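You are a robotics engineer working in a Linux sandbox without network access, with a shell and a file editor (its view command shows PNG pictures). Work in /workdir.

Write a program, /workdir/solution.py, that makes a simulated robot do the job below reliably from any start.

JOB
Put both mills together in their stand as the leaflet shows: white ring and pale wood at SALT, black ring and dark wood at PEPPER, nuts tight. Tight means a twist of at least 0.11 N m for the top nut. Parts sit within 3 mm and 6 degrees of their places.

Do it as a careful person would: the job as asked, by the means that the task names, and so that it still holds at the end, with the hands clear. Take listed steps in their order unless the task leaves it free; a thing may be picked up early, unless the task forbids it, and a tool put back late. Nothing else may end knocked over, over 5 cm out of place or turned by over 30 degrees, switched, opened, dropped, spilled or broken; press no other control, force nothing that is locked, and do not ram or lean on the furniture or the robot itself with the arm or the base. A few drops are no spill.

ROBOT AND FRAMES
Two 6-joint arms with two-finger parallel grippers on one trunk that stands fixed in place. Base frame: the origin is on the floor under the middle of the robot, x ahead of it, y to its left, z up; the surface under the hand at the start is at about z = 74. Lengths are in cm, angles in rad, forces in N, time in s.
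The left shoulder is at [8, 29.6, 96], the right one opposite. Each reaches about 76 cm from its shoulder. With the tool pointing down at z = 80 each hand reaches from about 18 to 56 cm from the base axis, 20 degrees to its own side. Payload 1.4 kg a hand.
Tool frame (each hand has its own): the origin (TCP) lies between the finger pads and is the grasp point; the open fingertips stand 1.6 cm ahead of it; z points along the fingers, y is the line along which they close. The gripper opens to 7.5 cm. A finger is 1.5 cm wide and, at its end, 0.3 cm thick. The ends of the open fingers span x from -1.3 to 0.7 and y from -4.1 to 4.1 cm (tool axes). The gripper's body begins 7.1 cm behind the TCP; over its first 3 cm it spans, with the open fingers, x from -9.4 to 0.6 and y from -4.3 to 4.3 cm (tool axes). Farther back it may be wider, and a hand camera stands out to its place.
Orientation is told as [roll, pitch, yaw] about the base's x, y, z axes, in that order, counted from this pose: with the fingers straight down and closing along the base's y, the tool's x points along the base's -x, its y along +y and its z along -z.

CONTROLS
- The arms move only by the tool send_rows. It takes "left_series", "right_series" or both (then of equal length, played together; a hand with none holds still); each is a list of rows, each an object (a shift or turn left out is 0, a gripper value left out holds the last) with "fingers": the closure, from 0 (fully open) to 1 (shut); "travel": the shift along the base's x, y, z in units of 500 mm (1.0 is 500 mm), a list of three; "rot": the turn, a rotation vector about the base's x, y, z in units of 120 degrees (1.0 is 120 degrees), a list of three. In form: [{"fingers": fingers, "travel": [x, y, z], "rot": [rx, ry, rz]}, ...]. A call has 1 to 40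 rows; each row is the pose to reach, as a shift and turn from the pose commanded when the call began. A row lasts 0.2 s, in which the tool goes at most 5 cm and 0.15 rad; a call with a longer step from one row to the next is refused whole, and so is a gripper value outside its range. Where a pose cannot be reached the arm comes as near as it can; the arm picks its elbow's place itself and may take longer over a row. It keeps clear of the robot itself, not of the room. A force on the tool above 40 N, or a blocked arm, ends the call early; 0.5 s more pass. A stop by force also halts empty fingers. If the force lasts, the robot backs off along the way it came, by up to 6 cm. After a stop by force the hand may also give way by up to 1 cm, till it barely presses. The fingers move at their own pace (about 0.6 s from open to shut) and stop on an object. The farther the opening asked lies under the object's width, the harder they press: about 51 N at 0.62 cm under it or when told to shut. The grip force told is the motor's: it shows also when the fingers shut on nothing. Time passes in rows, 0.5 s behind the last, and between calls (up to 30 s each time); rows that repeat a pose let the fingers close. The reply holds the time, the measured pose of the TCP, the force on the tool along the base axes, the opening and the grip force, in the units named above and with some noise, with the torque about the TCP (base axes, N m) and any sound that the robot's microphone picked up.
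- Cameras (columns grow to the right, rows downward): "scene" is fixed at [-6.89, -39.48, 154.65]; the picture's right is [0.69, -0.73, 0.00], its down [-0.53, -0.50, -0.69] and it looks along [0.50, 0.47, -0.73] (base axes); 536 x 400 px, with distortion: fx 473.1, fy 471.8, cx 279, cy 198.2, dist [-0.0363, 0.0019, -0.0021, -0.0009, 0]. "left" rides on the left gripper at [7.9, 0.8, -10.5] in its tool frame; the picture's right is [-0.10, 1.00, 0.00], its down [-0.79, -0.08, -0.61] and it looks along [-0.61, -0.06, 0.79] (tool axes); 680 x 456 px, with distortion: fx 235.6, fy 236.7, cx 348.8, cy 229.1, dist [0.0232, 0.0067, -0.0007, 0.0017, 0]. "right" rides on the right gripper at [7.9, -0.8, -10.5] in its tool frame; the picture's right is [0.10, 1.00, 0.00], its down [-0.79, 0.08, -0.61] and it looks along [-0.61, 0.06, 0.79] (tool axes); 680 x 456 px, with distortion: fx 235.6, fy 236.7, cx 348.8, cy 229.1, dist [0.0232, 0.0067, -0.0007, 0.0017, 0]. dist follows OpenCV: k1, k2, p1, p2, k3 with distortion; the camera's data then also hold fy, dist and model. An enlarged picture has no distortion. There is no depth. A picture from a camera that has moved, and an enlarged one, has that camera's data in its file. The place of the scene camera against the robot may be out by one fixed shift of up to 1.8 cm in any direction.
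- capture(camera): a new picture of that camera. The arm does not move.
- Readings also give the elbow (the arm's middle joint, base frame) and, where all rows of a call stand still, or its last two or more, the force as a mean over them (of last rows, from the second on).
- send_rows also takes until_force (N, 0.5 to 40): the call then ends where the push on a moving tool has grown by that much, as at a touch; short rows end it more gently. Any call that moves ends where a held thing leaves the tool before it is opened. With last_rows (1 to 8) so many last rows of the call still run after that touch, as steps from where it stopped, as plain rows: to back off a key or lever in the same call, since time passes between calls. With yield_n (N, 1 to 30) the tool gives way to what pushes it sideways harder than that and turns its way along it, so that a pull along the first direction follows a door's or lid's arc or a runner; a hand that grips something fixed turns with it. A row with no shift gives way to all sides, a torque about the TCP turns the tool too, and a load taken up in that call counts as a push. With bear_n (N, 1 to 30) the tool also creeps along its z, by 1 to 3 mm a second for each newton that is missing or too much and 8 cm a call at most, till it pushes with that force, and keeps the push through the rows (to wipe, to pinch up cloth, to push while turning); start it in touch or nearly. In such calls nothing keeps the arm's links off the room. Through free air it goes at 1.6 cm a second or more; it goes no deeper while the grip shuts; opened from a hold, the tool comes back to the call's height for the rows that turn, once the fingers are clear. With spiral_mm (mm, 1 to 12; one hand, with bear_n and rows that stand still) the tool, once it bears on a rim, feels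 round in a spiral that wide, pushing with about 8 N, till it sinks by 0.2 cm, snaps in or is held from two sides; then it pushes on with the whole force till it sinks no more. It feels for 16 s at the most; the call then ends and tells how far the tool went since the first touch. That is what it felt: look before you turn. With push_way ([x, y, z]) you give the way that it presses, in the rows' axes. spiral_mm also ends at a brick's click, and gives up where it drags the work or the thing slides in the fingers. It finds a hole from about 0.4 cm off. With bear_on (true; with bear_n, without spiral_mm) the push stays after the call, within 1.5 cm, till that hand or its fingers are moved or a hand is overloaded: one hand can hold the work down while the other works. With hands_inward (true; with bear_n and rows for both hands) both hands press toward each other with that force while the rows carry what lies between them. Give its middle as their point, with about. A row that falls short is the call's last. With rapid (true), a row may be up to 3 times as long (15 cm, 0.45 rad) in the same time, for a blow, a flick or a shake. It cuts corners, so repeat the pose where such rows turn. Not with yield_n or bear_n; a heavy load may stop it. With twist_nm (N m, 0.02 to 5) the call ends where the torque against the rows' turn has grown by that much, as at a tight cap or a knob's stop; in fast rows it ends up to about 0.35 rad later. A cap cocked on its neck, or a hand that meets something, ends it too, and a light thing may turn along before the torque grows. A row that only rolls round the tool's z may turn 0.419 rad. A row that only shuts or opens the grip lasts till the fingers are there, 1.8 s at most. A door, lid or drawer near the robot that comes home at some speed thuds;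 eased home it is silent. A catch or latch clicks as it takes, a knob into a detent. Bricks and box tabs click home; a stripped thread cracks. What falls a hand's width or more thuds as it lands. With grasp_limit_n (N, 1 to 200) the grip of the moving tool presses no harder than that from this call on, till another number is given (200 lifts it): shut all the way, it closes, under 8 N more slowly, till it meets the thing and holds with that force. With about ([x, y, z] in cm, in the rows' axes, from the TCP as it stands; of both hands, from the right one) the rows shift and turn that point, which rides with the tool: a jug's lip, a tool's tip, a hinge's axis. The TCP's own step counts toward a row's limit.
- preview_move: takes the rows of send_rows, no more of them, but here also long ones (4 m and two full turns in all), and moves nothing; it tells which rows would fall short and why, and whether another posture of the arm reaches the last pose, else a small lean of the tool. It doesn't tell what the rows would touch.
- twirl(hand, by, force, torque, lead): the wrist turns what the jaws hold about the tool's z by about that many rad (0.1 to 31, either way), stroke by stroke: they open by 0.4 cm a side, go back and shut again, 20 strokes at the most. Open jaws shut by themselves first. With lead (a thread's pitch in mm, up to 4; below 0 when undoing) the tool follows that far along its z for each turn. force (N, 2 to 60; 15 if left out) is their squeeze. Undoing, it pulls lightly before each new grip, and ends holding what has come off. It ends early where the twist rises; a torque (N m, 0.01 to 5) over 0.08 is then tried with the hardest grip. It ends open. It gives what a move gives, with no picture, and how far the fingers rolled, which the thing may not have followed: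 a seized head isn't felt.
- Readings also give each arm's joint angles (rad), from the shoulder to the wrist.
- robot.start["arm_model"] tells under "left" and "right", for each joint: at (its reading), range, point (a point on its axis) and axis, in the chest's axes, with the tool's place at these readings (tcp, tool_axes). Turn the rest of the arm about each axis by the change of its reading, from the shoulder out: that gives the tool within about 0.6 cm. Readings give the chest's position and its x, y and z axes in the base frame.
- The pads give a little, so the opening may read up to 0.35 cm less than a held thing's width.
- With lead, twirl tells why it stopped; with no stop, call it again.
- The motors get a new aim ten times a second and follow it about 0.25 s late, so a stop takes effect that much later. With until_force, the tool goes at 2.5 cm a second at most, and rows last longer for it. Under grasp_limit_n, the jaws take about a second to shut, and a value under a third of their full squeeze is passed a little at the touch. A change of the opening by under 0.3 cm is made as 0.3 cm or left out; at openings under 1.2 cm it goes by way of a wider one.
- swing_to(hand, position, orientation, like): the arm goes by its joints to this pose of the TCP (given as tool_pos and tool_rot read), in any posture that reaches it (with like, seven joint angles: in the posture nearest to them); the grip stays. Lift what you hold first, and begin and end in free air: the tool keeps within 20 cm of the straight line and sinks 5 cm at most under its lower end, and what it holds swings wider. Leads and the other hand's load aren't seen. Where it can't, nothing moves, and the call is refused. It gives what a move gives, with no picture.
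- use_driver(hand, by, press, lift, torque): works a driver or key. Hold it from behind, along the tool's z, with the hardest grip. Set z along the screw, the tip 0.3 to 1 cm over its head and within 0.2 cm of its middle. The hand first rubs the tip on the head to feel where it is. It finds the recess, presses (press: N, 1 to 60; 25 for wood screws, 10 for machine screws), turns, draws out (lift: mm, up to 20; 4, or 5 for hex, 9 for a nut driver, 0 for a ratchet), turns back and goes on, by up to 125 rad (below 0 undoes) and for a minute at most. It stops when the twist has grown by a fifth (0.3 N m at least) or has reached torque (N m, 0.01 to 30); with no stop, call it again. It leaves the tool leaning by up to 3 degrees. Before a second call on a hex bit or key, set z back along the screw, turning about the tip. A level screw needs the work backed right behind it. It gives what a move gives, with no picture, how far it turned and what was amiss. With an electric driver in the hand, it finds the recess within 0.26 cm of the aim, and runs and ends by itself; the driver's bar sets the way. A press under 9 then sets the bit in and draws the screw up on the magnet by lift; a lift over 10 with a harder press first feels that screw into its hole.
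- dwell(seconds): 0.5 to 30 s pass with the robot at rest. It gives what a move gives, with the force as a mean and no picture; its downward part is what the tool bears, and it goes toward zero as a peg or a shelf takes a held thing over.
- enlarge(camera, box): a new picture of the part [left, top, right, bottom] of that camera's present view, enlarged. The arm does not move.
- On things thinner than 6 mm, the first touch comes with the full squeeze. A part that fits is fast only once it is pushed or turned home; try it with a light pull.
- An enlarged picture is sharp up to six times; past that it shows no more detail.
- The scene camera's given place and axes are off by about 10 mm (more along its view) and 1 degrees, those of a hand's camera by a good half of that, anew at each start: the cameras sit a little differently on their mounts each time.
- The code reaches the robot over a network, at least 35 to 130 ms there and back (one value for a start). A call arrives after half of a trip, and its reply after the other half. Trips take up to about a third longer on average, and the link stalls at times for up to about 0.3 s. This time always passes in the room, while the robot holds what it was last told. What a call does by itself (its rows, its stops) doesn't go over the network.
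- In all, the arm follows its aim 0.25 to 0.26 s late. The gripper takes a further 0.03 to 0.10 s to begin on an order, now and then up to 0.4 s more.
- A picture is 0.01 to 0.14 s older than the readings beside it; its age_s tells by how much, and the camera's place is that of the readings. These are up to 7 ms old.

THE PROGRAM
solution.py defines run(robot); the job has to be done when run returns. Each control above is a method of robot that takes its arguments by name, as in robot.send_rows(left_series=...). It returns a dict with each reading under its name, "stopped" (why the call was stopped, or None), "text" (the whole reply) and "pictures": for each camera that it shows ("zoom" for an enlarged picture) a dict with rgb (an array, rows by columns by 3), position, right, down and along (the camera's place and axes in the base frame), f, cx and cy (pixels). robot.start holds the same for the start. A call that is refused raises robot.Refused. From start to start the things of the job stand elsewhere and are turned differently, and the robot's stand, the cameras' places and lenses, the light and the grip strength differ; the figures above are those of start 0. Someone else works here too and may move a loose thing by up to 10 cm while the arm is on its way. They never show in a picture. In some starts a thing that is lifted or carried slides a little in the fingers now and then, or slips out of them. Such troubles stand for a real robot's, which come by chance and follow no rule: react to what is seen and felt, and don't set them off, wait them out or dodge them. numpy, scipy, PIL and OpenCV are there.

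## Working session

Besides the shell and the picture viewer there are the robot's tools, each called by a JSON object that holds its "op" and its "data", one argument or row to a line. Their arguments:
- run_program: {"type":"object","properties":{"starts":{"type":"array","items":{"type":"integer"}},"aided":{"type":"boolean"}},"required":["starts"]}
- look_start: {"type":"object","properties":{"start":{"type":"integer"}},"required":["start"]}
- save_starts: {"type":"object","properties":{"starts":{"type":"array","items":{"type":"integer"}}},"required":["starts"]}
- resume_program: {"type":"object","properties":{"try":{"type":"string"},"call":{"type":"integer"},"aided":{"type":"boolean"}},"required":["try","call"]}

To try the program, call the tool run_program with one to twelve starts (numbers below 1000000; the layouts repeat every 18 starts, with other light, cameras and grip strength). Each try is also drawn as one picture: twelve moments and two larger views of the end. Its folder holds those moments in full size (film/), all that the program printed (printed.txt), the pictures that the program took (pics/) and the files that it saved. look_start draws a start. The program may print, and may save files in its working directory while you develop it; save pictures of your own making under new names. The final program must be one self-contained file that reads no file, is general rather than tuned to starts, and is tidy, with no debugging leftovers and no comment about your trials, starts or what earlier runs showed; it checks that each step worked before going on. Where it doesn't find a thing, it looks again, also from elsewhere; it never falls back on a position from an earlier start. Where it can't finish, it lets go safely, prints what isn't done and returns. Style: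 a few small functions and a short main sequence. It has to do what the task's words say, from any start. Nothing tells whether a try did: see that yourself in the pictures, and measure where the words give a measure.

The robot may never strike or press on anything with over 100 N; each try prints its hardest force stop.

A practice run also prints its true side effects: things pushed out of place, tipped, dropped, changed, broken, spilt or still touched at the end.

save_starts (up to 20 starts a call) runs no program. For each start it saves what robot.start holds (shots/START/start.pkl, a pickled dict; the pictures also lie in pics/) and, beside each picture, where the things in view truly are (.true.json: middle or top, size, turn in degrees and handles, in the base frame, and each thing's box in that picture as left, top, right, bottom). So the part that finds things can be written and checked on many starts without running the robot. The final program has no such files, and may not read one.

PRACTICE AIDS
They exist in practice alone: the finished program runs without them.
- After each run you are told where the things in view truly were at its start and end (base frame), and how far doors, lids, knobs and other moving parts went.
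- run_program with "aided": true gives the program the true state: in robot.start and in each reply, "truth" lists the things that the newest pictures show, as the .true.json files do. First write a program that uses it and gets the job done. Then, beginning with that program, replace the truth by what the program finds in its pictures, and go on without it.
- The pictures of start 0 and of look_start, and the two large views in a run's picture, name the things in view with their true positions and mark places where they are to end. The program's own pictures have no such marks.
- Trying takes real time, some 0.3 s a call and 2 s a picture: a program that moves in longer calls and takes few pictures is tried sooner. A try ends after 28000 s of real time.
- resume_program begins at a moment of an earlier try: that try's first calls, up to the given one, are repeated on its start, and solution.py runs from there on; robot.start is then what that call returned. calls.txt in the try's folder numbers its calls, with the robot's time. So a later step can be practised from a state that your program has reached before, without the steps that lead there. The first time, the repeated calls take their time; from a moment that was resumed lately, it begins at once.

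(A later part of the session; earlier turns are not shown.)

```bash
cd /workdir && cat src/60_parts.py src/70_bench.py src/74_survey.py
```

```text
# ---------------------------------------------------------------- the parts and the ways to hold them

class Hold:
    """A way to hold a part: at a height over its foot, by a point of the tool, with the fingers at an angle to its
    axis (0 is from its top) and the camera towards its foot unless flipped. pose is the part's in the tool's frame."""

    def __init__(self, height, point, angle, flip, cost):
        self.point, self.cost = np.array(point), cost
        self.pose = inv(hand_pose(UP * height, 0.0, rad(angle)) @ spin(2, flip) @ shift(*-self.point))


class Kind:
    """A kind of part. It goes into the mill with the main hold, where it is so wide, at one of the angles, the best
    first; the spare hold is for a part that lies or is far away. Three heights of its foot in the mill: at entry
    it meets the mill, at gate it has to go into a close fit, and at seat it is home."""

    def __init__(self, name, shape, force, width, main, angles, spare, entry, gate, seat):
        self.name, self.shape, self.force, self.entry, self.gate, self.seat = name, shape, force, entry, gate, seat
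        self.width, self.opening = width, min(FULL_OPENING, width + 2.4)
        heights = np.linspace(0, shape.height, int(shape.height / 0.8) + 1)
        self.balls = np.array([[0, 0, z, np.interp(z, *shape.profile.T[::-1])] for z in heights])
        self.mill_holds = [Hold(*main, angle, 0.0, 0.1 * rank) for rank, angle in enumerate(angles)]
        others = [Hold(*place, angle, flip, cost + 0.003 * angle) for place, cost in ((main, 0.6), (spare, 0.9))
                  for flip in (0.0, np.pi) for angle in (45, 52, 60, 68, 76, 90, 110, 135, 160)]
        self.holds = self.mill_holds + [hold for hold in others if self.clears_palm(hold)]

    def clears_palm(self, hold):
        x, _, z = carry(hold.pose, self.balls[:, :3]).T
        return not np.any((z < Fingers.BASE + 0.4) & (x > -9.8) & (x < 1.0))


TIP = 90.4
KINDS = SPINDLES, RINGS, BARRELS, HEADS, NUTS = (
    Kind("spindle", SPINDLE, 30, 0.5, (9.5, (-0.2, 0, 0.3)), (40, 30, 50, 20, 58), (4.5, (0, 0, 0.8)), 76.0, 76.0, 75.2),
    Kind("ring", RING, 15, 3.65, (1.2, (0, 0, 1.0)), (45, 38, 30, 49), (0.4, (0, 0, 1.0)), TIP, None, 76.3),
    Kind("barrel", BARREL, 30, 5.1, (8.8, (-0.4, 0, 0)), (45, 52, 38, 58, 30, 20), (1.1, (-0.4, 0, 0)), TIP, 77.9, 76.0),
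    Kind("head", HEAD, 25, 5.1, (2.3, (-0.2, 0, 0.4)), (38, 45, 30, 20, 50), (3.3, (0, 0, 1.1)), TIP, TIP, 85.0),
    Kind("nut", NUT, 20, 2.07, (1.25, (0, 0, 0.9)), (25, 32, 18, 38, 44, 48), (0.65, (0, 0, 0.9)), TIP, TIP, 89.4))
COLOURED = (RINGS, BARRELS, HEADS)


class Part:
    """A part, with the pose of its foot; pale is None for those that are alike in both mills."""

    def __init__(self, kind, pale, pose):
        self.kind, self.pale, self.pose = kind, pale, pose

    @property
    def foot(self):
        return self.pose[:3, 3]

    @property
    def middle(self):
        return carry(self.pose, self.kind.shape.middle[None])[0]

    @property
    def stands(self):
        return self.pose[2, 2] > 0.97

    def posts(self):
        if not self.stands:
            balls = placed_balls(self.pose, self.kind.balls)
            return [[x, y, r, z + r] for x, y, z, r in balls[np.r_[1:len(balls):2, -1]]]
        x, y, z = self.foot
        if self.kind is SPINDLES:
            return [[x, y, 1.75, z + 2.9], [x, y, 0.4, z + SPINDLE.height]]
        return [[x, y, self.kind.shape.radius, z + self.kind.shape.height]]


def resting(shape, pose, play):
    """A guess for a shape that rests on something level and may have been shifted by about play."""
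    level = abs(pose[2, 2]) > 0.97
    turns = (0.003, 0.003, 0.03) if level else (0.03, 0.03, 0.25 * play)
    return Guess(shape, pose, loose(pose, shift(*carry(pose, shape.heart[None])[0]), (play, play, 0.08), turns))


# ---------------------------------------------------------------- the bench

class Mill:
    def __init__(self, name, pale, socket):
        self.name, self.pale, self.socket = name, pale, socket
        self.parts, self.begun, self.tight = {}, 0, False


NO_LEAFLET = block(shift(100, 0, TABLE), (20, 100, 27))


class Bench:
    """The robot and all that is known about the things on the table."""

    def __init__(self, robot):
        self.link = Link(robot)
        self.arms, self.mills = self.link.arms, [Mill("salt", True, SOCKETS[0]), Mill("pepper", False, SOCKETS[1])]
        self.parts, self.stand, self.leaflet, self.table, self.known = [], None, NO_LEAFLET, None, False

    def socket(self, mill):
        return carry(self.stand, mill.socket[None])[0]

    def in_mill(self, mill, height):
        """The pose of a part in the mill with its foot at that height."""
        return shift(*self.socket(mill)[:2], height) @ spin(2, yaw_of(self.stand))

    def on_axis(self, point):
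        return any(norm((self.socket(mill) - point)[:2]) < 1.5 for mill in self.mills)

    def over_stand(self, point):
        return np.all(abs(carry(inv(self.stand), point[None])[0, :2]) < STAND.HALF)

    def unheld(self):
        return [part for part in self.parts if all(part is not arm.held for arm in self.arms)]

    def loose(self, kind):
        return [part for part in self.parts if part.kind is kind and all(part is not mill.parts.get(kind) for mill in self.mills)]

    def missing(self):
        return [kind for kind in KINDS if sum(part.kind is kind for part in self.parts) < len(self.mills)]

    def is_new(self, part):
        twins = [known for known in self.parts if known.kind is part.kind and known.pale == part.pale]
        return len(twins) < 1 + (part.pale is None) and all(norm(known.middle - part.middle) > 1.8 for known in self.parts)

    def outlines(self):
        """For each known thing, points whose hull holds it."""
        corners, circle = grid([-1, 1], [-1, 1], [-1, 1]), carry(spin(2, rad(np.arange(0, 360, 45))), np.eye(3)[:1])[:, 0]
        things = [carry(self.stand @ shift(z=-1), corners * np.r_[np.add(STAND.HALF, 0.4), 1.2])]
        if self.leaflet is not NO_LEAFLET:
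            inner = np.linalg.lstsq(self.leaflet[:6, :3], self.leaflet[:6, 3], rcond=None)[0] + self.leaflet[0, :3] * 5 - UP * 8
            things.append(HalfspaceIntersection(self.leaflet * [1, 1, 1, -1], inner).intersections)
        for part in self.parts:
            profile = part.kind.shape.profile
            for piece in (profile[:7], profile[7:]) if part.kind is SPINDLES else (profile,):
                things.append(carry(part.pose, np.vstack([(r + 0.5) * circle + (z + up) * UP for r, z in piece for up in (-0.3, 0.3)])))
        return things

    def obstacles(self, without=(), arm_at=None):
        """The things on the table, and the arm and its poses given as arm_at."""
        balls = []
        if arm_at:
            arm, poses = arm_at[0], np.reshape(arm_at[1], (-1, 4, 4))
            hand = np.array([[0, 0, -1, 4.5], [-4.4, 0, -8, 7.5], [-4.4, 0, -16, 4.5], [7, 0, -11.4, 3.5]])
            if arm.held:
                hand = np.vstack([hand, placed_balls(arm.in_hand, arm.held.kind.balls[::2])])
            balls = np.concatenate([arm_balls(arm.side, joint_angles(arm.side, poses)[0]), placed_balls(poses, hand)], 1)
        if self.table is None:
            return Obstacles(TRUNK, [self.leaflet, block(shift(50, 0, TABLE), (80, 100, 16))], balls)
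        posts = [post for part in self.unheld() if part not in without for post in part.posts()]
        return Obstacles(TRUNK + posts, [BEAM, self.leaflet, block(self.stand @ shift(z=-1), (*STAND.HALF, 1))], balls)

    def is_free(self, arm, pose):
        """Whether the empty hand can be at that pose."""
        q, room = joint_room(arm, pose)
        return room > 0.3 and clearance(arm, pose, hand_balls(arm.width), self.obstacles(), q) > 1.5

    def room_round(self, part, places, without=()):
        return self.obstacles([part, *without]).distance(placed_balls(places, part.kind.balls), table=False)

    def try_to_go(self, arm, goal):
        balls = hand_balls(arm.width)
        if arm.held:
            balls = np.vstack([balls, placed_balls(arm.in_hand, arm.held.kind.balls[1:])])
        return travel(arm, goal, balls, self.obstacles(arm_at=(arm.other, arm.other.pose)))

    def go(self, arm, goal):
        if not self.try_to_go(arm, goal):
            self.try_to_go(arm.other, parking(arm.other))
            if not self.try_to_go(arm, goal):
                raise Trouble(f"the {arm.side} arm did not get through")

    def park(self, arm):
        if norm(displacement(arm.pose, parking(arm))[:3]) > 3:
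            self.go(arm, parking(arm))

    def hiders(self, view, guess):
        """The fingers and the other parts, which may stand in the way of the view."""
        others = [part for part in self.parts if view.shows(view.project(part.middle[None]), -300)[0]
                  and not (part.kind.shape is guess.shape and norm(part.middle - guess.middle) < 2)]
        return view.fingers + [(part.kind.shape, part.pose) for part in others]

    def measure(self, views, *guesses):
        measure(views, guesses, self.hiders)

    def best_guess(self, view, *rounds):
        """The guess that fits the view best. Each round's are wilder than the last one's and have to fit clearly
        better; beyond the second round they are only tried while none is good."""
        best, score = None, -1.0
        for rank, guesses in enumerate(rounds):
            for guess in guesses if rank < 2 or best.quality < Guess.GOOD else ():
                self.measure([view], guess)
                if guess.quality - 0.03 * rank ** 2 > score:
                    best, score = guess, guess.quality - 0.03 * rank ** 2
        return best


def over_table(arm, outward, reach, z, tilt):
    """The tool's pose at that reach from the shoulder, swung outward by so many degrees."""
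    heading = rad(outward) * np.sign(SHOULDERS[arm.side][1])
    return hand_pose(np.r_[SHOULDERS[arm.side][:2] + reach * np.array([np.cos(heading), np.sin(heading)]), z],
                     heading, rad(tilt))


def parking(arm):
    return over_table(arm, 45, 30, 101, 12)


# ---------------------------------------------------------------- finding things on the table

SURVEY = ((-40, 30, 99, 5), (-32, 45, 99, 20), (0, 45, 99, 20), (5, 26, 99, 4), (32, 45, 99, 20), (55, 26, 99, 4))
CELL = 0.5
CELLS = np.dstack(np.meshgrid(np.arange(0, 115, CELL), np.arange(-90, 90, CELL)))


def glance(bench, arm, place):
    """Two pictures of the table from one of the survey's places."""
    bench.park(arm.other)
    there = bench.try_to_go(arm, over_table(arm, *place))
    return [arm.enlarge(np.array([across, 0.0]), 0.544) for across in (0.3, 0.71) if there]


def bare_map(views, z):
    """For each cell at that height: from 1 where all the views show the table behind it to -1 where none does."""
    total, count = np.zeros((2, *CELLS.shape[:2]), np.float32)
    for view in views:
        pixels = view.project(np.dstack([CELLS, np.full(CELLS.shape[:2], z)]))
        total += view.shows(pixels) * (1 - 2 * sample(view.covered(), pixels))
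        count += view.shows(pixels)
    return total / np.maximum(count, 1)


def match(bare, inside, outside, yaws):
    """Where on the map the points inside are covered and those outside are bare: score up to 1, and pose."""
    best, half = (-1.0, None), int(norm(outside, axis=1).max() / CELL) + 1
    for yaw in yaws:
        pattern = np.zeros((2 * half + 1, 2 * half + 1), np.float32)
        for points, weight in ((inside, -0.5), (outside, 0.5)):
            columns, rows = (points @ spin(2, yaw)[:2, :2].T / CELL + half).round().astype(int).T
            np.add.at(pattern, (rows, columns), weight / len(points))
        _, score, _, (column, row) = cv2.minMaxLoc(cv2.filter2D(bare, -1, pattern, borderType=cv2.BORDER_CONSTANT))
        if score > best[0]:
            best = score, upright(np.r_[CELLS[row, column], TABLE], yaw)
    return best


def stand_in(views):
    """The stand's rough pose if the views show it, else None."""
    points = grid(np.arange(-14, 14.1, 0.5), np.arange(-8, 8.1, 0.5))
    beyond = (abs(points) - STAND.HALF).max(1)
    score, pose = match(bare_map(views, TABLE + STAND.HEIGHT), points[beyond < -0.6], points[beyond > 1.2], rad(np.arange(0, 180, 5)))
    return shift(z=STAND.HEIGHT) @ pose if score > 0.6 else None


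def find_stand(bench):
    """Looks for the stand; returns the arm that sees it, and its pose either way round."""
    for place in SURVEY:
        for arm in bench.arms:
            rough = stand_in(glance(bench, arm, place))
            if rough is None:
                continue
            view = arm.look(rough[:3, 3], 24)
            fit = fit_stand(view, rough, spread([1.5] * 3, 0.05, 0.05, 0.07))[0]
            if fit.quality > 0.72 and fit.visible > 0.85:
                return arm, upright(view.at_height(view.project(fit.pose[None, :3, 3]), rough[2, 3])[0], yaw_of(fit.pose))
    raise Trouble("the stand was not found")


def calibrate(bench):
    """Finds the stand and measures both arms against it."""
    finder, stand = find_stand(bench)
    calibration = Calibration(bench.arms, stand)
    calibration.observe(finder)
    for arm in (finder, finder.other):
        bench.park(arm.other)
        seen = 0
        for pose in calibration_poses(arm, calibration.stand()[:3, 3], 14):
            seen += seen < 8 and bench.try_to_go(arm, pose) and calibration.observe(arm)
        if seen < 5:
            raise Trouble(f"the {arm.side} camera did not see enough of the stand")
        arm.table_tint = np.median(calibration.tints[arm.side], 0)
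    bench.stand = calibration.stand() @ spin(2, np.pi * (calibration.votes < 0))


def leaflet_in(bare):
    """The leaflet, which leans back from a straight foot, as a convex block."""
    face = grid(np.arange(0.5, 6, 0.5), np.arange(-20, 20.1, 0.5))
    front = grid(np.arange(-4, -0.9, 0.5), np.arange(-22, 22.1, 1.0))
    sides = grid(np.arange(-2, 3, 0.5), np.r_[-25:-21.9:0.25, 22:25.1:0.25])
    score, foot = match(bare, face, np.vstack([front, sides]), rad(np.arange(-75, 76, 3)))
    if score < 0.5:
        return NO_LEAFLET
    slope = (foot @ spin(1, rad(25)))[:3, 0]
    return np.vstack([block(foot @ shift(9.5, 0, 13), (10, 21.5, 14)), np.r_[-slope, 0.5 - slope @ foot[:3, 3]]])


def patches(bench, view):
    """The patches in the view that are neither the table nor a known thing: their middles and areas (cm2)."""
    mask = view.covered().astype(np.uint8)
    for points in bench.outlines():
        if carry(inv(view.pose), points)[:, 2].min() > 1:
            cv2.fillConvexPoly(mask, cv2.convexHull(view.project(points).astype(np.int32)), 0)
    mask = cv2.morphologyEx(mask, cv2.MORPH_OPEN, np.ones((3, 3)))
    _, _, boxes, middles = cv2.connectedComponentsWithStats(cv2.morphologyEx(mask, cv2.MORPH_CLOSE, np.ones((5, 5))))
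    whole = view.shows(boxes[:, :2], 1) & view.shows(boxes[:, :2] + boxes[:, 2:4], 1)
    sights, depths = view.at_height(middles, TABLE + 1.5) - view.eye, 1 / norm(view.rays(middles), axis=1)
    areas = boxes[:, 4] * (norm(sights, axis=1) / view.f) ** 2 * depths ** 3
    keep = whole & (areas > 0.6) & (areas < 70) & (norm(sights, axis=1) < 70)
    return list(zip(middles[keep], areas[keep]))


def best_views(views, point, count):
    showing = [view for view in views if view.shows(view.project(point[None]), 25)[0]]
    return sorted(showing, key=lambda view: norm(view.eye - point))[:count]


def is_pale(view, guess):
    """Whether the part's side that faces the camera is brighter than a dark part would be."""
    toward = carry(inv(guess.pose), view.eye[None])[0]
    angles = np.arctan2(toward[1], toward[0]) + np.linspace(-0.9, 0.9, 7)
    heights = np.linspace(0.3, 0.95, 6) * guess.shape.height
    points = [[r * np.cos(a), r * np.sin(a), z] for z, r in zip(heights, np.interp(heights, *guess.shape.profile.T[::-1]))
              for a in angles]
    colours = sample(view.rgb, view.project(carry(guess.pose, np.array([points]))))
    return np.median(tints(colours)[..., 2]) - view.table_tint[2] > -0.7


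def ways_to_rest(bench, shape, view, pixel):
    """Guesses for a shape that shows round that pixel and rests on the table or the stand, upright first."""
    for rest in shape.rests():
        heart = carry(rest, shape.heart[None])[0, 2]
        lift = STAND.HEIGHT * bench.over_stand(view.at_height(pixel[None], heart + STAND.HEIGHT)[0])
        spot = np.r_[view.at_height(pixel[None], heart + lift)[0, :2], lift]
        for yaw in rad(np.arange(0, 360, 360 if abs(rest[2, 2]) > 0.97 else 30)):
            yield resting(shape, upright(spot, yaw) @ rest, 0.3 * shape.radius + 0.2)


def identify(bench, views, view, middle, area, fallen):
    """The missing part that makes that patch of the view, or None. fallen lets it lie in any way."""
    guesses = []
    for kind in bench.missing():
        if not 0.15 < area / (2 * kind.shape.radius * min(kind.shape.height + 1, 4 * kind.shape.radius)) < 1.8:
            continue
        for guess in islice(ways_to_rest(bench, kind.shape, view, middle), None if fallen else 1):
            bench.measure([view], guess)
            guesses.append((guess.quality, kind, guess))
    best = (0.62, None)
    for quality, kind, guess in sorted(guesses, key=lambda entry: -entry[0])[:4]:
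        if quality > Guess.MET:
            guess, seeing = resting(kind.shape, guess.pose, 0.25), best_views(views, guess.middle, 4)
            bench.measure(seeing or [view], guess)
            score = np.mean(sorted(guess.qualities + [quality])[-3:]) + 0.04 * guess.pose[2, 2]
            if score > best[0]:
                best = score, Part(kind, is_pale(view, guess) if kind in COLOURED else None, guess.pose)
    return best[1]


def gather(bench, views, fallen):
    """Adds the missing parts that the views show to the bench."""
    tried = []
    while bench.missing():
        found = [(view, middle, area, view.at_height(middle[None], TABLE + 1.5)[0])
                 for view in views for middle, area in patches(bench, view)]
        for view, middle, area, spot in sorted(found, key=lambda patch: norm(patch[3] - patch[0].eye)):
            near = [seen for seen, place in tried if norm(place - spot) < 2]
            if view in near or len(near) > 2:
                continue
            tried.append((view, spot))
            part = identify(bench, views, view, middle, area, fallen)
            if part and bench.is_new(part):
                bench.parts.append(part)
                break
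        else:
            return


def recheck_stand(bench, views):
    """Makes sure that the stand is where it was, or finds where it has gone."""
    for pose, play in ((bench.stand, 0.2), (stand_in(views), 1.0)):
        if pose is not None:
            turn = wrap(yaw_of(pose) - yaw_of(bench.stand), np.pi)
            guess = Guess(STAND, upright(pose[:3, 3], yaw_of(bench.stand) + turn), spread(play, play, 0.01, 1e-4, 1e-4, play / 12))
            bench.measure(best_views(views, guess.middle, 4), guess)
            if guess.quality > Guess.MET:
                bench.stand = guess.pose if norm(guess.middle - bench.stand[:3, 3]) > 0.4 else bench.stand
                return
    raise Trouble("the stand is gone")
```

```bash
cd /workdir && cat src/78_choose.py src/80_handle.py
```

```text
# ---------------------------------------------------------------- choosing holds and places
# A table of ease has an entry for each hold and each of the TURNS of the hand round the part's axis.

TURNS = rad(np.arange(0, 360, 7.5))
QUARTER, BACK_OFF, LIFT, IMPOSSIBLE = 12, 5.5, 2.5, -9.0


def ease(arm, way, grips, opening, obstacles):
    """How easy it is to take a part along the way with each of the grips (its poses in the tool's frame) and to
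    back off at the end with open fingers, judged by the gaps to things and to the arm's limits; level jaws are best."""
    poses = way @ spin(2, TURNS)[:, None] @ inv(grips)[:, None, None]
    poses = np.concatenate([poses, poses[:, :, -1:] @ shift(z=-BACK_OFF * np.array([0.5, 1]))], 2)
    table, rows = np.full(poses.shape[:2], IMPOSSIBLE), (poses[..., 0, 2, 2] < 0) & (abs(poses[..., 0, 2, 1]) < 0.56)
    rows &= joint_angles(arm.side, poses)[1].min(-1) > -3
    if rows.any():
        q, room = joint_room(arm, poses[rows])
        rows[rows], q, room = room.min(1) > 0, q[room.min(1) > 0], room[room.min(1) > 0].min(1)
    if rows.any():
        gaps = clearance(arm, poses[rows], hand_balls(opening), obstacles, q).min(1)
        score = 1.6 + 0.3 * np.minimum(room, 2) + np.minimum(gaps, 2.5) - 0.3 * np.minimum(q[:, 0, 5] ** 2, 3)
        table[rows] = np.where(gaps > 0.45, score - 3 * poses[rows][:, 0, 2, 1] ** 2, IMPOSSIBLE)
    return table


def grips_of(holds):
    return np.array([hold.pose for hold in holds])


def ease_at(bench, arm, part, place, grips):
    """The ease of taking the part up from that place, or of putting it down there."""
    return ease(arm, shift(z=np.array([LIFT, 0])) @ place, grips, part.kind.opening, bench.obstacles([part]))


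def lowest(kind, grip):
    """How low the foot can be taken; with a ring, the spindle's tip would meet the gripper's body."""
    return max(kind.seat, TIP + 0.6 + (grip[2, 3] - Fingers.BASE) / grip[2, 2]) if kind is RINGS else kind.seat


def clockwise_run(table):
    """For each entry, how many follow each other clockwise from it on through which the hand can go."""
    return np.cumprod([np.roll(table, k, -1) > 0 for k in range(19)], 0).sum(0)


def ease_in(bench, arm, part, mill, grips):
    """The ease of putting the part into the mill. A nut has to be given its first turn too."""
    kind, obstacles, tables = part.kind, bench.obstacles([part, *mill.parts.values()]), []
    for grip in grips:
        heights = np.linspace(kind.entry + 2, lowest(kind, grip), 4)
        tables.append(ease(arm, bench.in_mill(mill, heights), grip[None], kind.opening, obstacles)[0])
    if kind is NUTS:
        run = clockwise_run(np.array(tables))
        return np.where(run > 4, tables + 0.15 * np.minimum(run - 11, 0), IMPOSSIBLE)
    return np.array(tables)


class Move:
    """The best way to carry a part with one grip, given both arms' tables of ease for taking and putting.
    With a period, the hand's turn round the part has to be the same at both ends but for so many entries."""

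    def __init__(self, bench, part, takes, puts, place, period=1):
        holds, self.part, self.place = part.kind.holds[:puts.shape[1]], part, place
        takes, puts = takes[:, :len(holds)], np.tile(puts.reshape(2, len(holds), -1, period).max(2), len(TURNS) // period)
        scores = np.minimum(takes, puts) + 0.2 * np.maximum(takes, puts) - np.array([[hold.cost] for hold in holds])
        scores[np.minimum(takes, puts) < 0] = IMPOSSIBLE
        side, hold, turn = np.unravel_index(scores.argmax(), scores.shape)
        self.arm, self.hold, self.score = bench.arms[side], holds[hold], scores.max()
        self.grip = self.hold.pose @ spin(2, -TURNS[turn])

    def __bool__(self):
        return bool(self.score > IMPOSSIBLE)


def free_places(bench, part, near, lying=False):
    """Poses in which the part can stand or lie on the table with room round it, the nearest to the point first."""
    spots = grid(np.arange(22, 64, 5.0), np.arange(-60, 61, 6.0), [0.0])
    reach = np.min([norm(spots[:, :2] - shoulder[:2], axis=1) for shoulder in SHOULDERS.values()], 0)
    on_table = sample(blur(bench.table, 5 / CELL), (spots[None, :, :2] - CELLS[0, 0]) / CELL)[0] > 0.5
    spots = spots[on_table & (reach > 28) & (reach < 58)]
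    spots = spots[np.argsort(norm(spots[:, :2] - near[:2], axis=1))]
    if lying:
        places = (upright(spots[:, None], rad(np.arange(0, 360, 45))) @ part.kind.shape.lying()).reshape(-1, 4, 4)
    else:
        places = shift(*(spots + TABLE * UP).T)
    return places[bench.room_round(part, places) > 3]


def best_of(moves, good=5.0):
    """The first good one of the moves, else the best."""
    best = None
    for move in moves:
        if move and move.score > good:
            return move
        if move and (best is None or move.score > best.score):
            best = move
    return best


def choose(bench, part, mill):
    """The next move for the part: into the mill, else to stand where it can be taken for that, else to lie where it
    can be taken to be stood up."""
    def at(place):
        return np.array([ease_at(bench, arm, part, place, grips_of(part.kind.holds)) for arm in bench.arms])

    here = at(part.pose)
    into = np.array([ease_in(bench, arm, part, mill, grips_of(part.kind.mill_holds)) for arm in bench.arms])
    direct = Move(bench, part, here, into, None, QUARTER if part.kind is SPINDLES else 1)
    if direct:
        return direct
    between, standing = (part.foot + bench.socket(mill)) / 2, []

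    def to_stand():
        for place in free_places(bench, part, between)[:30]:
            table = at(place)
            if Move(bench, part, table, into, None).score > 4:
                standing.append(table)
                yield Move(bench, part, here, table, place)

    def to_lie():
        for place in free_places(bench, part, between, lying=True)[:120:3]:
            table = at(place)
            if Move(bench, part, table, np.max(standing, 0), None):
                yield Move(bench, part, here, table, place)

    return best_of(to_stand()) or (best_of(to_lie(), 4.0) if standing and not part.stands else None)


# ---------------------------------------------------------------- looking at parts

def look_at(arm, part, margin=3.0):
    return arm.look(part.middle, max(part.kind.shape.height, 2 * part.kind.shape.radius) + margin)


def watch(bench, arm, points, work=None):
    """Takes the hand to where its camera sees the points; if the other hand is to go through the poses work,
    from their side and out of their way. Tells whether it got there."""
    aim, distance, dip, pan, nod = np.random.default_rng(0).uniform(
        [-np.pi, 22, 0.05, -0.25, -0.45], [np.pi, 48, 0.9, 0.25, -0.1], (8000, 5)).T
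    eyes = np.mean(points, 0) - distance[:, None] * np.c_[np.cos(aim) * np.cos(dip), np.sin(aim) * np.cos(dip), -np.sin(dip)]
    tools = hand_pose(eyes, aim + pan, np.pi / 2 - dip - rad(37.5) - nod) @ shift(*-arm.mount[:3, 3])
    q, room = joint_room(arm, tools)
    score, usable = -distance / 15 - (dip / 0.6) ** 2, (room > 1) & (tools[:, 2, 3] > 92)
    if work is not None:
        score -= ((abs(wrap(aim - np.arctan2(work[0, 1, 2], work[0, 0, 2]))) - np.pi / 2) / 0.5) ** 2
    best = np.flatnonzero(usable)[np.argsort(-score[usable])[:250]]
    if not len(best):
        return False
    busy = (arm.other, arm.other.pose if work is None else work)
    gaps = clearance(arm, tools[best], hand_balls(arm.width), bench.obstacles(arm_at=busy), q[best])
    sights = np.concatenate([p + unit(eyes[best] - p)[:, None] * np.arange(4.0, 20)[:, None] for p in points], 1)
    hidden = np.minimum(bench.obstacles().distance(np.pad(sights, ((0, 0), (0, 0), (0, 1)))) - 1, 0)
    order = np.argsort(-(score[best] + 1.5 * np.minimum(gaps - 5, 0) + 2 * hidden))
    return any(bench.try_to_go(arm, tools[best[k]]) for k in order[gaps[order] > 2.5][:12:3])


def views_of(bench, point, size):
    """Pictures of the point, one from each hand that can get a view of it, the nearer first."""
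    views = []
    for arm in sorted(bench.arms, key=lambda arm: norm(point - SHOULDERS[arm.side])):
        bench.park(arm.other)
        if watch(bench, arm, [point]):
            views.append(arm.look(point, size))
    if not views:
        raise Trouble("there is no view to be had")
    return views


def locate(bench, part, view, play):
    """Measures where a part rests, which may be off by about play; tells False if it rests in another way."""
    shape, before = part.kind.shape, part.pose
    best = bench.best_guess(view, [resting(shape, before, play)], [resting(shape, before, 2 * play + 0.2)],
                            ways_to_rest(bench, shape, view, view.project(carry(before, shape.heart[None]))[0]))
    if best.quality < 0.6:
        raise Trouble(f"the {part.kind.name} is not where it was")
    part.pose = best.pose
    return before[:3, 2] @ best.pose[:3, 2] > np.cos(rad(15))


def in_fingers(arm, play, slide=0.0, swing=0.0):
    """A guess for the held part, slid along its axis and swung between the pads by so much, give or take play."""
    pivot = arm.pose @ shift(*arm.hold.point)
    arm.held.pose = arm.part_pose
    pose = pivot @ spin(1, swing) @ inv(pivot) @ arm.part_pose @ shift(z=slide)
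    return Guess(arm.held.kind.shape, pose, loose(pose, pivot, (play, 0.1, play), (play / 8, play / 3, play / 8)))


def check_grip(bench, arm):
    """Measures how the part lies in the fingers."""
    part, height = arm.held, arm.held.kind.shape.height
    part.pose = arm.part_pose
    wild = (in_fingers(arm, 0.4, *change) for change in grid(np.arange(-1.0 * (height // 4), height // 4 + 1), rad([-40, -20, 0, 20, 40])))
    best = bench.best_guess(look_at(arm, part, 3.5 + 0.25 * height), [in_fingers(arm, 0.15)], [in_fingers(arm, 0.6)], wild)
    if best.quality < 0.6 or abs(arm.width - part.kind.width) > 0.6:
        raise Trouble(f"the {part.kind.name} is not properly in the hand")
    part.pose, arm.in_hand = best.pose, inv(arm.pose) @ best.pose


def find_square(arm):
    """Measures how the square foot of the held spindle is turned. It mirrors the table, so that it shows faintly."""
    for _ in range(3):
        pose = arm.part_pose
        view = arm.look(pose[:3, 3], 6)
        fits = [Fit(view, SPINDLE.foot, pose @ spin(2, turn), spread([0.03] * 3, 0.002, 0.002, 0.08), view.fingers)
                for turn in rad(np.arange(-45, 45, 10))]
        best = max(fits, key=lambda fit: fit.quality)
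        rivals = [fit.quality for fit in fits if abs(wrap(yaw_of(fit.pose) - yaw_of(best.pose), np.pi / 2)) > 0.15]
        if best.quality > max(rivals) + 0.15:
            arm.in_hand = arm.in_hand @ spin(2, yaw_of(inv(pose) @ best.pose))
            return
        arm.move(shift(z=1.0) @ arm.pose)
    raise Trouble("the spindle's foot was not made out")


# ---------------------------------------------------------------- picking up and setting down

def lift(bench, arm):
    """Lifts the held part off the table, or straight up out of a mill."""
    foot = arm.part_pose[:3, 3]
    arm.move(shift(z=max(arm.held.kind.entry + 2 - foot[2], 0) if bench.on_axis(foot) else LIFT) @ arm.pose, 0.8)


def pick_up(bench, move):
    """Closes in on the part, looking at it, and takes it. Tells False if it turns out to need another move."""
    arm, part, release = move.arm, move.part, inv(move.grip)
    bench.park(arm.other)
    arm.open_to(part.kind.opening)
    for back, play in ((14, 0.8), (BACK_OFF, 0.5), (4.0, 0.2), (1.2, 0.12)):
        goal = part.pose @ release @ shift(z=-back)
        if back < BACK_OFF:
            arm.move(goal)
        elif back == BACK_OFF or bench.is_free(arm, goal):
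            bench.go(arm, goal)
        else:
            continue
        alike = locate(bench, part, look_at(arm, part, 3 + 6 * play), play)
        if not alike or back >= BACK_OFF and ease_at(bench, arm, part, part.pose, move.grip[None])[0, 0] < 0:
            arm.move(arm.pose @ shift(z=min(back - BACK_OFF, 0)))
            return False
    arm.move(part.pose @ release)
    arm.settle(part.pose @ release, move.hold.point, 0.12)
    arm.grip(part.kind.force)
    arm.held, arm.hold, arm.in_hand = part, move.hold, inv(arm.pose) @ part.pose
    lift(bench, arm)
    check_grip(bench, arm)
    return True


def lower(arm, place):
    """Lowers the held part straight down to the place; tells how far above it something stopped it."""
    above = arm.part_pose[2, 3] - place[2, 3]
    while above > 0.1:
        arm.move(arm.holding(shift(z=max(above - 1.5, -0.3)) @ place), 0.5, touching=True)
        before, above = above, arm.part_pose[2, 3] - place[2, 3]
        if above > before - 0.1:
            break
    return above


def let_go(arm):
    arm.relax()
    arm.held.pose = arm.part_pose
    arm.open_to(arm.held.kind.opening)
    arm.held = None
    arm.move(arm.pose @ shift(z=-BACK_OFF))


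def set_down(bench, arm, places):
    """Puts the held part on the table, at the first of the places that the hand gets to."""
    part = arm.held
    for place in places:
        table = ease_at(bench, arm, part, place, arm.in_hand[None])[0]
        place = place @ spin(2, TURNS[table.argmax()])
        if table.max() > 0 and bench.room_round(part, place) > 0.8 and bench.try_to_go(arm, arm.holding(shift(z=LIFT) @ place)):
            lower(arm, shift(z=-0.3) @ place)
            let_go(arm)
            part.pose = place
            return
    raise Trouble(f"there is no place for the {part.kind.name}")


def put_aside(bench, arm):
    """Stands the held part on a free spot near by, or else lays it there."""
    set_down(bench, arm, [place for lying in (False, True) for place in free_places(bench, arm.held, arm.part_pose[:3, 3], lying)])
```

```bash
cd /workdir && cat src/84_mill.py src/86_fetch.py src/90_main.py
```

```text
# ---------------------------------------------------------------- putting parts into a mill

def landmarks(bench, mill, kind):
    """Guesses for what shows where a part of this kind goes in, the telling one first, and that point on it."""
    if kind is SPINDLES:
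        return [Guess(STAND, bench.stand, spread([0.1] * 3, [0.002] * 3))], mill.socket
    below = {BARRELS: [RINGS], HEADS: [SPINDLES, BARRELS], NUTS: [HEADS]}[kind]
    guesses = []
    for part in map(mill.parts.get, below):
        lean = 0.012 if part.kind is SPINDLES else 0.008
        guesses.append(Guess(part.kind.shape, part.pose, spread(0.1, 0.1, 0.1, lean, lean, 0.01), 0.6 if part.kind is SPINDLES else None))
    return guesses, UP * (kind.gate - below[0].seat)


def find_gate(bench, hands, mill, gate):
    """Looks from the hands at the held part and at the place where it goes in; returns that place."""
    arm, kind = hands[0], hands[0].held.kind
    size = {SPINDLES: 9, BARRELS: 13, HEADS: 12, NUTS: 9}[kind]
    middle = gate + UP * {SPINDLES: 1.5, BARRELS: 3.5, HEADS: -1.0, NUTS: -1.5}[kind]
    held, (marks, point) = in_fingers(arm, 0.12), landmarks(bench, mill, kind)
    bench.measure([hand.look(middle, size) for hand in hands], held, *marks)
    if marks[0].quality < Guess.MET:
        raise Trouble(f"the place for the {kind.name} was not seen")
    arm.in_hand = inv(arm.pose) @ held.pose
    if held.quality < Guess.SURE:
        check_grip(bench, arm)
    return carry(marks[0].pose, point[None])[0]


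def shoulder_turn(arm, point, depth):
    """The turn of the joints that lowers the point by the shoulder alone, which strays least."""
    return np.array([0, depth / (norm(point[:2] - SHOULDERS[arm.side][:2]) - 2), 0, 0, 0, 0])


def enter(bench, hands, mill, yaw):
    """Pecks till the held part has gone into its close fit; returns where that is."""
    arm, kind = hands[0], hands[0].held.kind
    gate = np.r_[bench.socket(mill)[:2], kind.gate]

    def over(height):
        return arm.pose_at(arm.joints_for(arm.holding(upright(gate, yaw))) - shoulder_turn(arm, gate, height))

    for attempt in range(10):
        arm.move(over(0.9))
        if attempt % 3 == 2:
            check_grip(bench, arm)
        arm.settle(over(0.7), arm.in_hand[:3, 3], 0.12)
        gate = find_gate(bench, hands, mill, gate)
        arm.settle(over(0.6), arm.in_hand[:3, 3], 0.05)
        for depth in (arm.part_pose[2, 3] - gate[2] + 0.6, 0.7):
            arm.drive(arm.joints + np.outer([0.4, 0.7, 1], shoulder_turn(arm, gate, depth)), touching=True)
            if arm.part_pose[2, 3] < gate[2] - 0.3:
                return gate
    raise Trouble(f"the {kind.name} would not go in")


def push_home(arm, place):
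    """Lowers the held part to its place, and tries again from a little higher if it catches on the way."""
    for _ in range(4):
        above = lower(arm, place)
        if above < 0.35:
            return
        arm.move(arm.holding(shift(z=above + 0.5) @ place))
        arm.settle(arm.holding(shift(z=above + 0.4) @ place), arm.in_hand[:3, 3], 0.08)
    raise Trouble(f"the {arm.held.kind.name} would not go home")


def put_in(bench, arm, mill):
    """Puts the held part into the mill. Tells False if the hand can't, the way that it holds the part."""
    part, kind = arm.held, arm.held.kind
    if kind is SPINDLES:
        find_square(arm)
    table = ease_in(bench, arm, part, mill, arm.in_hand[None])[0]
    turn = table[::QUARTER].argmax() * QUARTER if kind is SPINDLES else table.argmax()
    if table[turn] < 0:
        return False
    axis, yaw, low = bench.socket(mill)[:2], yaw_of(bench.stand) + TURNS[turn], lowest(kind, arm.in_hand)

    def at(height):
        return shift(*axis, height) @ spin(2, yaw)

    mill.begun = max(mill.begun, len(mill.parts) + 1)
    bench.go(arm, arm.holding(at(kind.entry + 2)))
    work = arm.holding(at(np.linspace(kind.entry + 2, low, 3)))
    watched = kind.gate and watch(bench, arm.other, at(np.array([kind.gate + 0.5, kind.gate - 0.5]))[:, :3, 3], work)
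    hands = [arm, arm.other] if watched else [arm]
    check_grip(bench, arm)
    if kind.entry != kind.gate:
        arm.move(arm.holding(at(kind.entry + 1)))
        arm.settle(arm.holding(at(kind.entry + 1)), arm.in_hand[:3, 3], 0.15)
        push_home(arm, at(kind.gate + 1.5 if kind.gate else low + 0.3))
    if kind.gate:
        axis = enter(bench, hands, mill, yaw)[:2]
    if kind is NUTS:
        hands = [arm]
        bench.park(arm.other)
        run = clockwise_run(nut_ease(bench, arm, mill, arm.in_hand[None]))[0, turn]
        stroke(arm, at(arm.part_pose[2, 3]), TURNS[:max(run, 2)])
    elif kind.gate:
        push_home(arm, at(low))
    let_go(arm)
    part.pose = at(part.foot[2] if kind is NUTS else kind.seat)
    if not sits(bench, mill, part, [look_at(hand, part) for hand in hands]):
        raise Trouble(f"the {kind.name} does not sit right")
    mill.parts[kind] = part
    return True


def sits(bench, mill, part, views):
    """Measures a part that is on the mill's axis, and tells whether it is home; a nut may still be on its way."""
    lean = 0.01 if part.kind in (HEADS, NUTS) else 0.03
    guess = Guess(part.kind.shape, part.pose, spread(0.12, 0.12, 0.45, lean, lean, 0.03))
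    bench.measure(views, guess)
    off = guess.pose[:3, 3] - bench.in_mill(mill, part.kind.seat)[:3, 3]
    home = (guess.quality > Guess.SURE and norm(off[:2]) < 0.6 and guess.pose[2, 2] > np.cos(rad(5))
            and -0.45 < off[2] < (1.2 if part.kind is NUTS else 0.45))
    if part.kind is NUTS or not home:
        part.pose = guess.pose
    return home


# ---------------------------------------------------------------- screwing the nuts on

TIGHT, SCREW_GRIP, NUT_OPENING = 0.2, 30, 3.6


def nut_ease(bench, arm, mill, grips):
    way = bench.in_mill(mill, np.array([TIP, NUTS.seat]))
    return ease(arm, way, grips, NUTS.opening, bench.obstacles([arm.held, *mill.parts.values()]))


def stroke(arm, start, turns):
    """Turns the nut clockwise from its pose start, pressing lightly; tells whether the twist rose to TIGHT."""
    return arm.follow(arm.holding(shift(z=-0.15) @ start @ spin(2, -turns[1:])), touching=True, twist_nm=TIGHT) == "twist"


def gap_under_nut(bench, arm, mill):
    """Measures the nut and the head; returns how far they are apart."""
    head, nut = mill.parts[HEADS], mill.parts[NUTS]
    for play in (0.1, 0.4):
        guesses = [Guess(part.kind.shape, part.pose, spread([play] * 3, [0.012] * 3)) for part in (nut, head)]
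        bench.measure([arm.look(nut.foot - UP, 9)], *guesses)
        if min(guess.quality for guess in guesses) > Guess.MET:
            nut.pose, head.pose = (guess.pose for guess in guesses)
            return nut.foot[2] - head.foot[2] - HEAD.height
        arm.link.call("dwell", seconds=1.5)
    raise Trouble("the nut is not on its spindle")


def screw_on(bench, mill):
    """Turns the nut stroke by stroke till it is down on the head and the twist has risen twice running."""
    nut, grips = mill.parts[NUTS], grips_of(NUTS.mill_holds)
    tables = np.array([nut_ease(bench, arm, mill, grips) for arm in bench.arms])
    runs = clockwise_run(tables - 3.0)
    scores = runs - np.array([[hold.cost] for hold in NUTS.mill_holds]) * 6 + 0.1 * tables
    side, choice, turn = np.unravel_index(scores.argmax(), scores.shape)
    arm, hold, turns = bench.arms[side], NUTS.mill_holds[choice], TURNS[:runs[side, choice, turn]]
    if len(turns) < 4:
        raise Trouble("no hand can turn the nut")
    yaw, arm.in_hand, idle, stops = yaw_of(bench.stand) + TURNS[turn], hold.pose, 0, 0
    bench.park(arm.other)
    arm.open_to(NUT_OPENING)
    bench.go(arm, arm.holding(upright(nut.foot, yaw)) @ shift(z=-BACK_OFF))
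    gap_under_nut(bench, arm, mill)
    arm.move(arm.holding(upright(nut.foot, yaw)))
    for _ in range(int(rad(3300) / turns[-1])):
        gap = gap_under_nut(bench, arm, mill)
        start, idle = upright(nut.foot, yaw), idle + (gap < -0.05)
        arm.settle(arm.holding(start), hold.point, 0.12)
        arm.grip(SCREW_GRIP if idle < 5 else 1.5 * SCREW_GRIP)
        gripped = abs(arm.width - NUTS.width) < 0.25
        stops = stops + 1 if gripped and stroke(arm, start, turns) and gap < 0.1 else 0
        mill.tight = stops == 2
        arm.relax()
        arm.open_to(NUT_OPENING)
        if mill.tight:
            break
        turned = wrap(yaw - yaw_of(arm.part_pose) - np.pi / 2) + np.pi / 2
        arm.follow(arm.holding(start @ spin(2, -np.linspace(turned, 0, 12)[1:])))
    arm.move(arm.pose @ shift(z=-BACK_OFF))
    if not mill.tight:
        raise Trouble("the nut does not get tight")


# ---------------------------------------------------------------- fetching a nut from beyond the fingers' reach

def in_reach(bench, nut, place):
    """How easily the nut could be taken from that place once the other parts are off the table."""
    obstacles = bench.obstacles([part for part in bench.parts if part is nut or part.kind is not NUTS])
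    return max(ease(arm, place[None], grips_of(NUTS.mill_holds), NUTS.opening, obstacles).max() for arm in bench.arms)


def drag_way(start, end):
    """A barrel's poses: down over the point start, along the table to the point end, and up."""
    return shift(*np.transpose([start + 3 * UP, start, (start + end) / 2, end, end + 3 * UP]))


def drag_ease(bench, arm, barrel, nut, end, grips):
    return ease(arm, drag_way(nut.foot, end), grips, BARRELS.opening, bench.obstacles([barrel, nut]))


def drags(bench, nut):
    """Moves that take a barrel so that it can pull the nut to a place where the fingers get at it."""
    grips = grips_of(BARRELS.holds)
    takes = [(barrel, np.array([ease_at(bench, arm, barrel, barrel.pose, grips) for arm in bench.arms]))
             for barrel in bench.loose(BARRELS)]
    for length, heading in grid([7, 10, 13], rad(np.arange(90, 271, 15))):
        end = nut.foot + length * np.array([np.cos(heading), np.sin(heading), 0])
        if in_reach(bench, nut, shift(*(end + unit(nut.foot - end) * 2.5))) < 3:
            continue
        for barrel, here in takes:
            if bench.room_round(barrel, shift(*np.linspace(nut.foot, end, 8).T), [nut]).min() > 1.2:
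                yield Move(bench, barrel, here, np.array([drag_ease(bench, arm, barrel, nut, end, grips) for arm in bench.arms]), end)


def fetch(bench, nut):
    """Sets a barrel over the nut like a cup, pulls it closer, and puts the barrel back."""
    locate(bench, nut, views_of(bench, nut.middle, 10)[0], 0.6)
    if not nut.stands or in_reach(bench, nut, nut.pose) > 0:
        return
    move = best_of(drags(bench, nut))
    if not move:
        raise Trouble("the nut is out of reach")
    arm, barrel, home = move.arm, move.part, move.part.pose
    if not pick_up(bench, move):
        return
    table = drag_ease(bench, arm, barrel, nut, move.place, arm.in_hand[None])[0]
    if table.max() > 0:
        way = drag_way(nut.foot, move.place) @ spin(2, TURNS[table.argmax()])
        bench.go(arm, arm.holding(way[0]))
        check_grip(bench, arm)
        arm.settle(arm.holding(way[0]), arm.in_hand[:3, 3], 0.15)
        above = lower(arm, shift(z=-0.5) @ way[1]) - 0.5
        if above < 0.8:
            arm.move(arm.holding(shift(z=above + 0.1) @ way[3]), 0.5, touching=True)
            nut.pose = shift(*(move.place + 0.85 * unit(nut.foot - move.place)))
        arm.move(shift(z=3) @ arm.pose, 0.6)
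    set_down(bench, arm, [home, *free_places(bench, barrel, home[:3, 3])])


# ---------------------------------------------------------------- the job

def is_stuck(bench, mill, part, views):
    """Looks for the part on its way down the mill's axis."""
    guesses = [Guess(part.kind.shape, bench.in_mill(mill, height), spread(0.25, 0.25, 0.4, 0.08, 0.08, 0.03))
               for height in np.arange(part.kind.seat + 0.5, part.kind.entry + 0.5)]
    for guess in guesses:
        part.pose = guess.pose
        bench.measure(views, guess)
    best = max(guesses, key=lambda guess: np.mean(guess.qualities))
    part.pose = best.pose
    return min(best.qualities) > Guess.SURE and best.quality > Guess.GOOD


def take_stock(bench, mill):
    """Sees how far the mill has got; the topmost part tells. One that is stuck counts as a loose part."""
    views = views_of(bench, bench.socket(mill) + 7 * UP, 22)
    others = [part for part in bench.parts if norm((part.foot - bench.socket(mill))[:2]) > 2]
    for count in range(mill.begun, -1, -1):
        mill.parts = {kind: Part(kind, mill.pale if kind in COLOURED else None, bench.in_mill(mill, kind.seat)) for kind in KINDS[:count]}
        bench.parts = others + list(mill.parts.values())
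        if not count or sits(bench, mill, bench.parts[-1], views):
            break
        if is_stuck(bench, mill, bench.parts[-1], views):
            mill.parts.popitem()
            break
    mill.tight &= NUTS in mill.parts


def survey(bench):
    """Finds the leaflet and all the parts afresh."""
    views = [view for arm in bench.arms for place in SURVEY for view in glance(bench, arm, place)]
    if bench.table is None:
        bench.table = bare_map(views, TABLE + 0.2)
        bench.leaflet = leaflet_in(bench.table)
    recheck_stand(bench, views)
    for mill in bench.mills:
        if mill.begun:
            take_stock(bench, mill)
    bench.parts = [part for part in bench.parts if bench.on_axis(part.foot)]
    for fallen in (False, True):
        gather(bench, views, fallen)
    bench.known = True


def free_hands(bench):
    """Puts down what the hands still hold, and takes them away from the things. A nut stays on its spindle."""
    for arm in bench.arms:
        if arm.held and arm.width > arm.held.kind.width / 2:
            foot = arm.part_pose[:3, 3]
            if not (arm.held.kind is NUTS and bench.on_axis(foot) and foot[2] < TIP - 0.1):
                lift(bench, arm)
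                put_aside(bench, arm)
        arm.held = None
        if arm.read("gripper_force") > 3:
            arm.relax()
            arm.open_to(arm.width + 2)
        backs = [pose for pose in arm.pose @ shift(z=np.array([-10, -BACK_OFF])) if bench.is_free(arm, pose)]
        if backs and arm.pose[2, 3] < 94:
            bench.try_to_go(arm, backs[0])
        bench.park(arm)


def add_part(bench, mill, kind):
    """Takes a part of that kind to the mill, or one step towards that."""
    parts = [part for part in bench.loose(kind) if part.pale in (None, mill.pale)]
    moves = list(filter(None, (choose(bench, part, mill) for part in parts)))
    if not moves:
        raise Trouble(f"no {kind.name} for the {mill.name} mill is within reach")
    move = max(moves, key=lambda move: move.score + 2 * (move.place is None))
    if not pick_up(bench, move):
        return
    if move.place is not None:
        set_down(bench, move.arm, [move.place])
    elif not put_in(bench, move.arm, mill):
        put_aside(bench, move.arm)


def next_step(bench):
    """Does the next thing that is to be done, in the leaflet's order. Tells True once all is seen to be done."""
    if bench.stand is None:
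        return calibrate(bench)
    if not bench.known:
        free_hands(bench)
        return survey(bench)
    for kind in KINDS:
        for mill in bench.mills:
            if kind not in mill.parts:
                far = [nut for nut in bench.loose(NUTS) if kind is BARRELS and nut.stands and in_reach(bench, nut, nut.pose) < 0]
                return fetch(bench, far[0]) if far else add_part(bench, mill, kind)
            if kind is NUTS and not mill.tight:
                return screw_on(bench, mill)
    for mill in bench.mills:
        take_stock(bench, mill)
    return all(mill.tight for mill in bench.mills)


def run(robot):
    bench, troubles = Bench(robot), 0
    for arm in bench.arms:
        measure_mount(arm)
    for _ in range(60):
        try:
            if troubles > 10 or next_step(bench):
                break
        except (Trouble, robot.Refused) as trouble:
            print(f"Looking again: {trouble}.")
            bench.known, troubles = False, troubles + 1
    try:
        free_hands(bench)
    except (Trouble, robot.Refused) as trouble:
        print(f"The hands are not clear: {trouble}.")
    for mill in bench.mills:
        lacking = [kind.name for kind in KINDS if kind not in mill.parts] + ["tightening"] * (not mill.tight)
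        print(f"The {mill.name} mill " + (f"lacks: {', '.join(lacking)}." if lacking else "is together and tight."))
```

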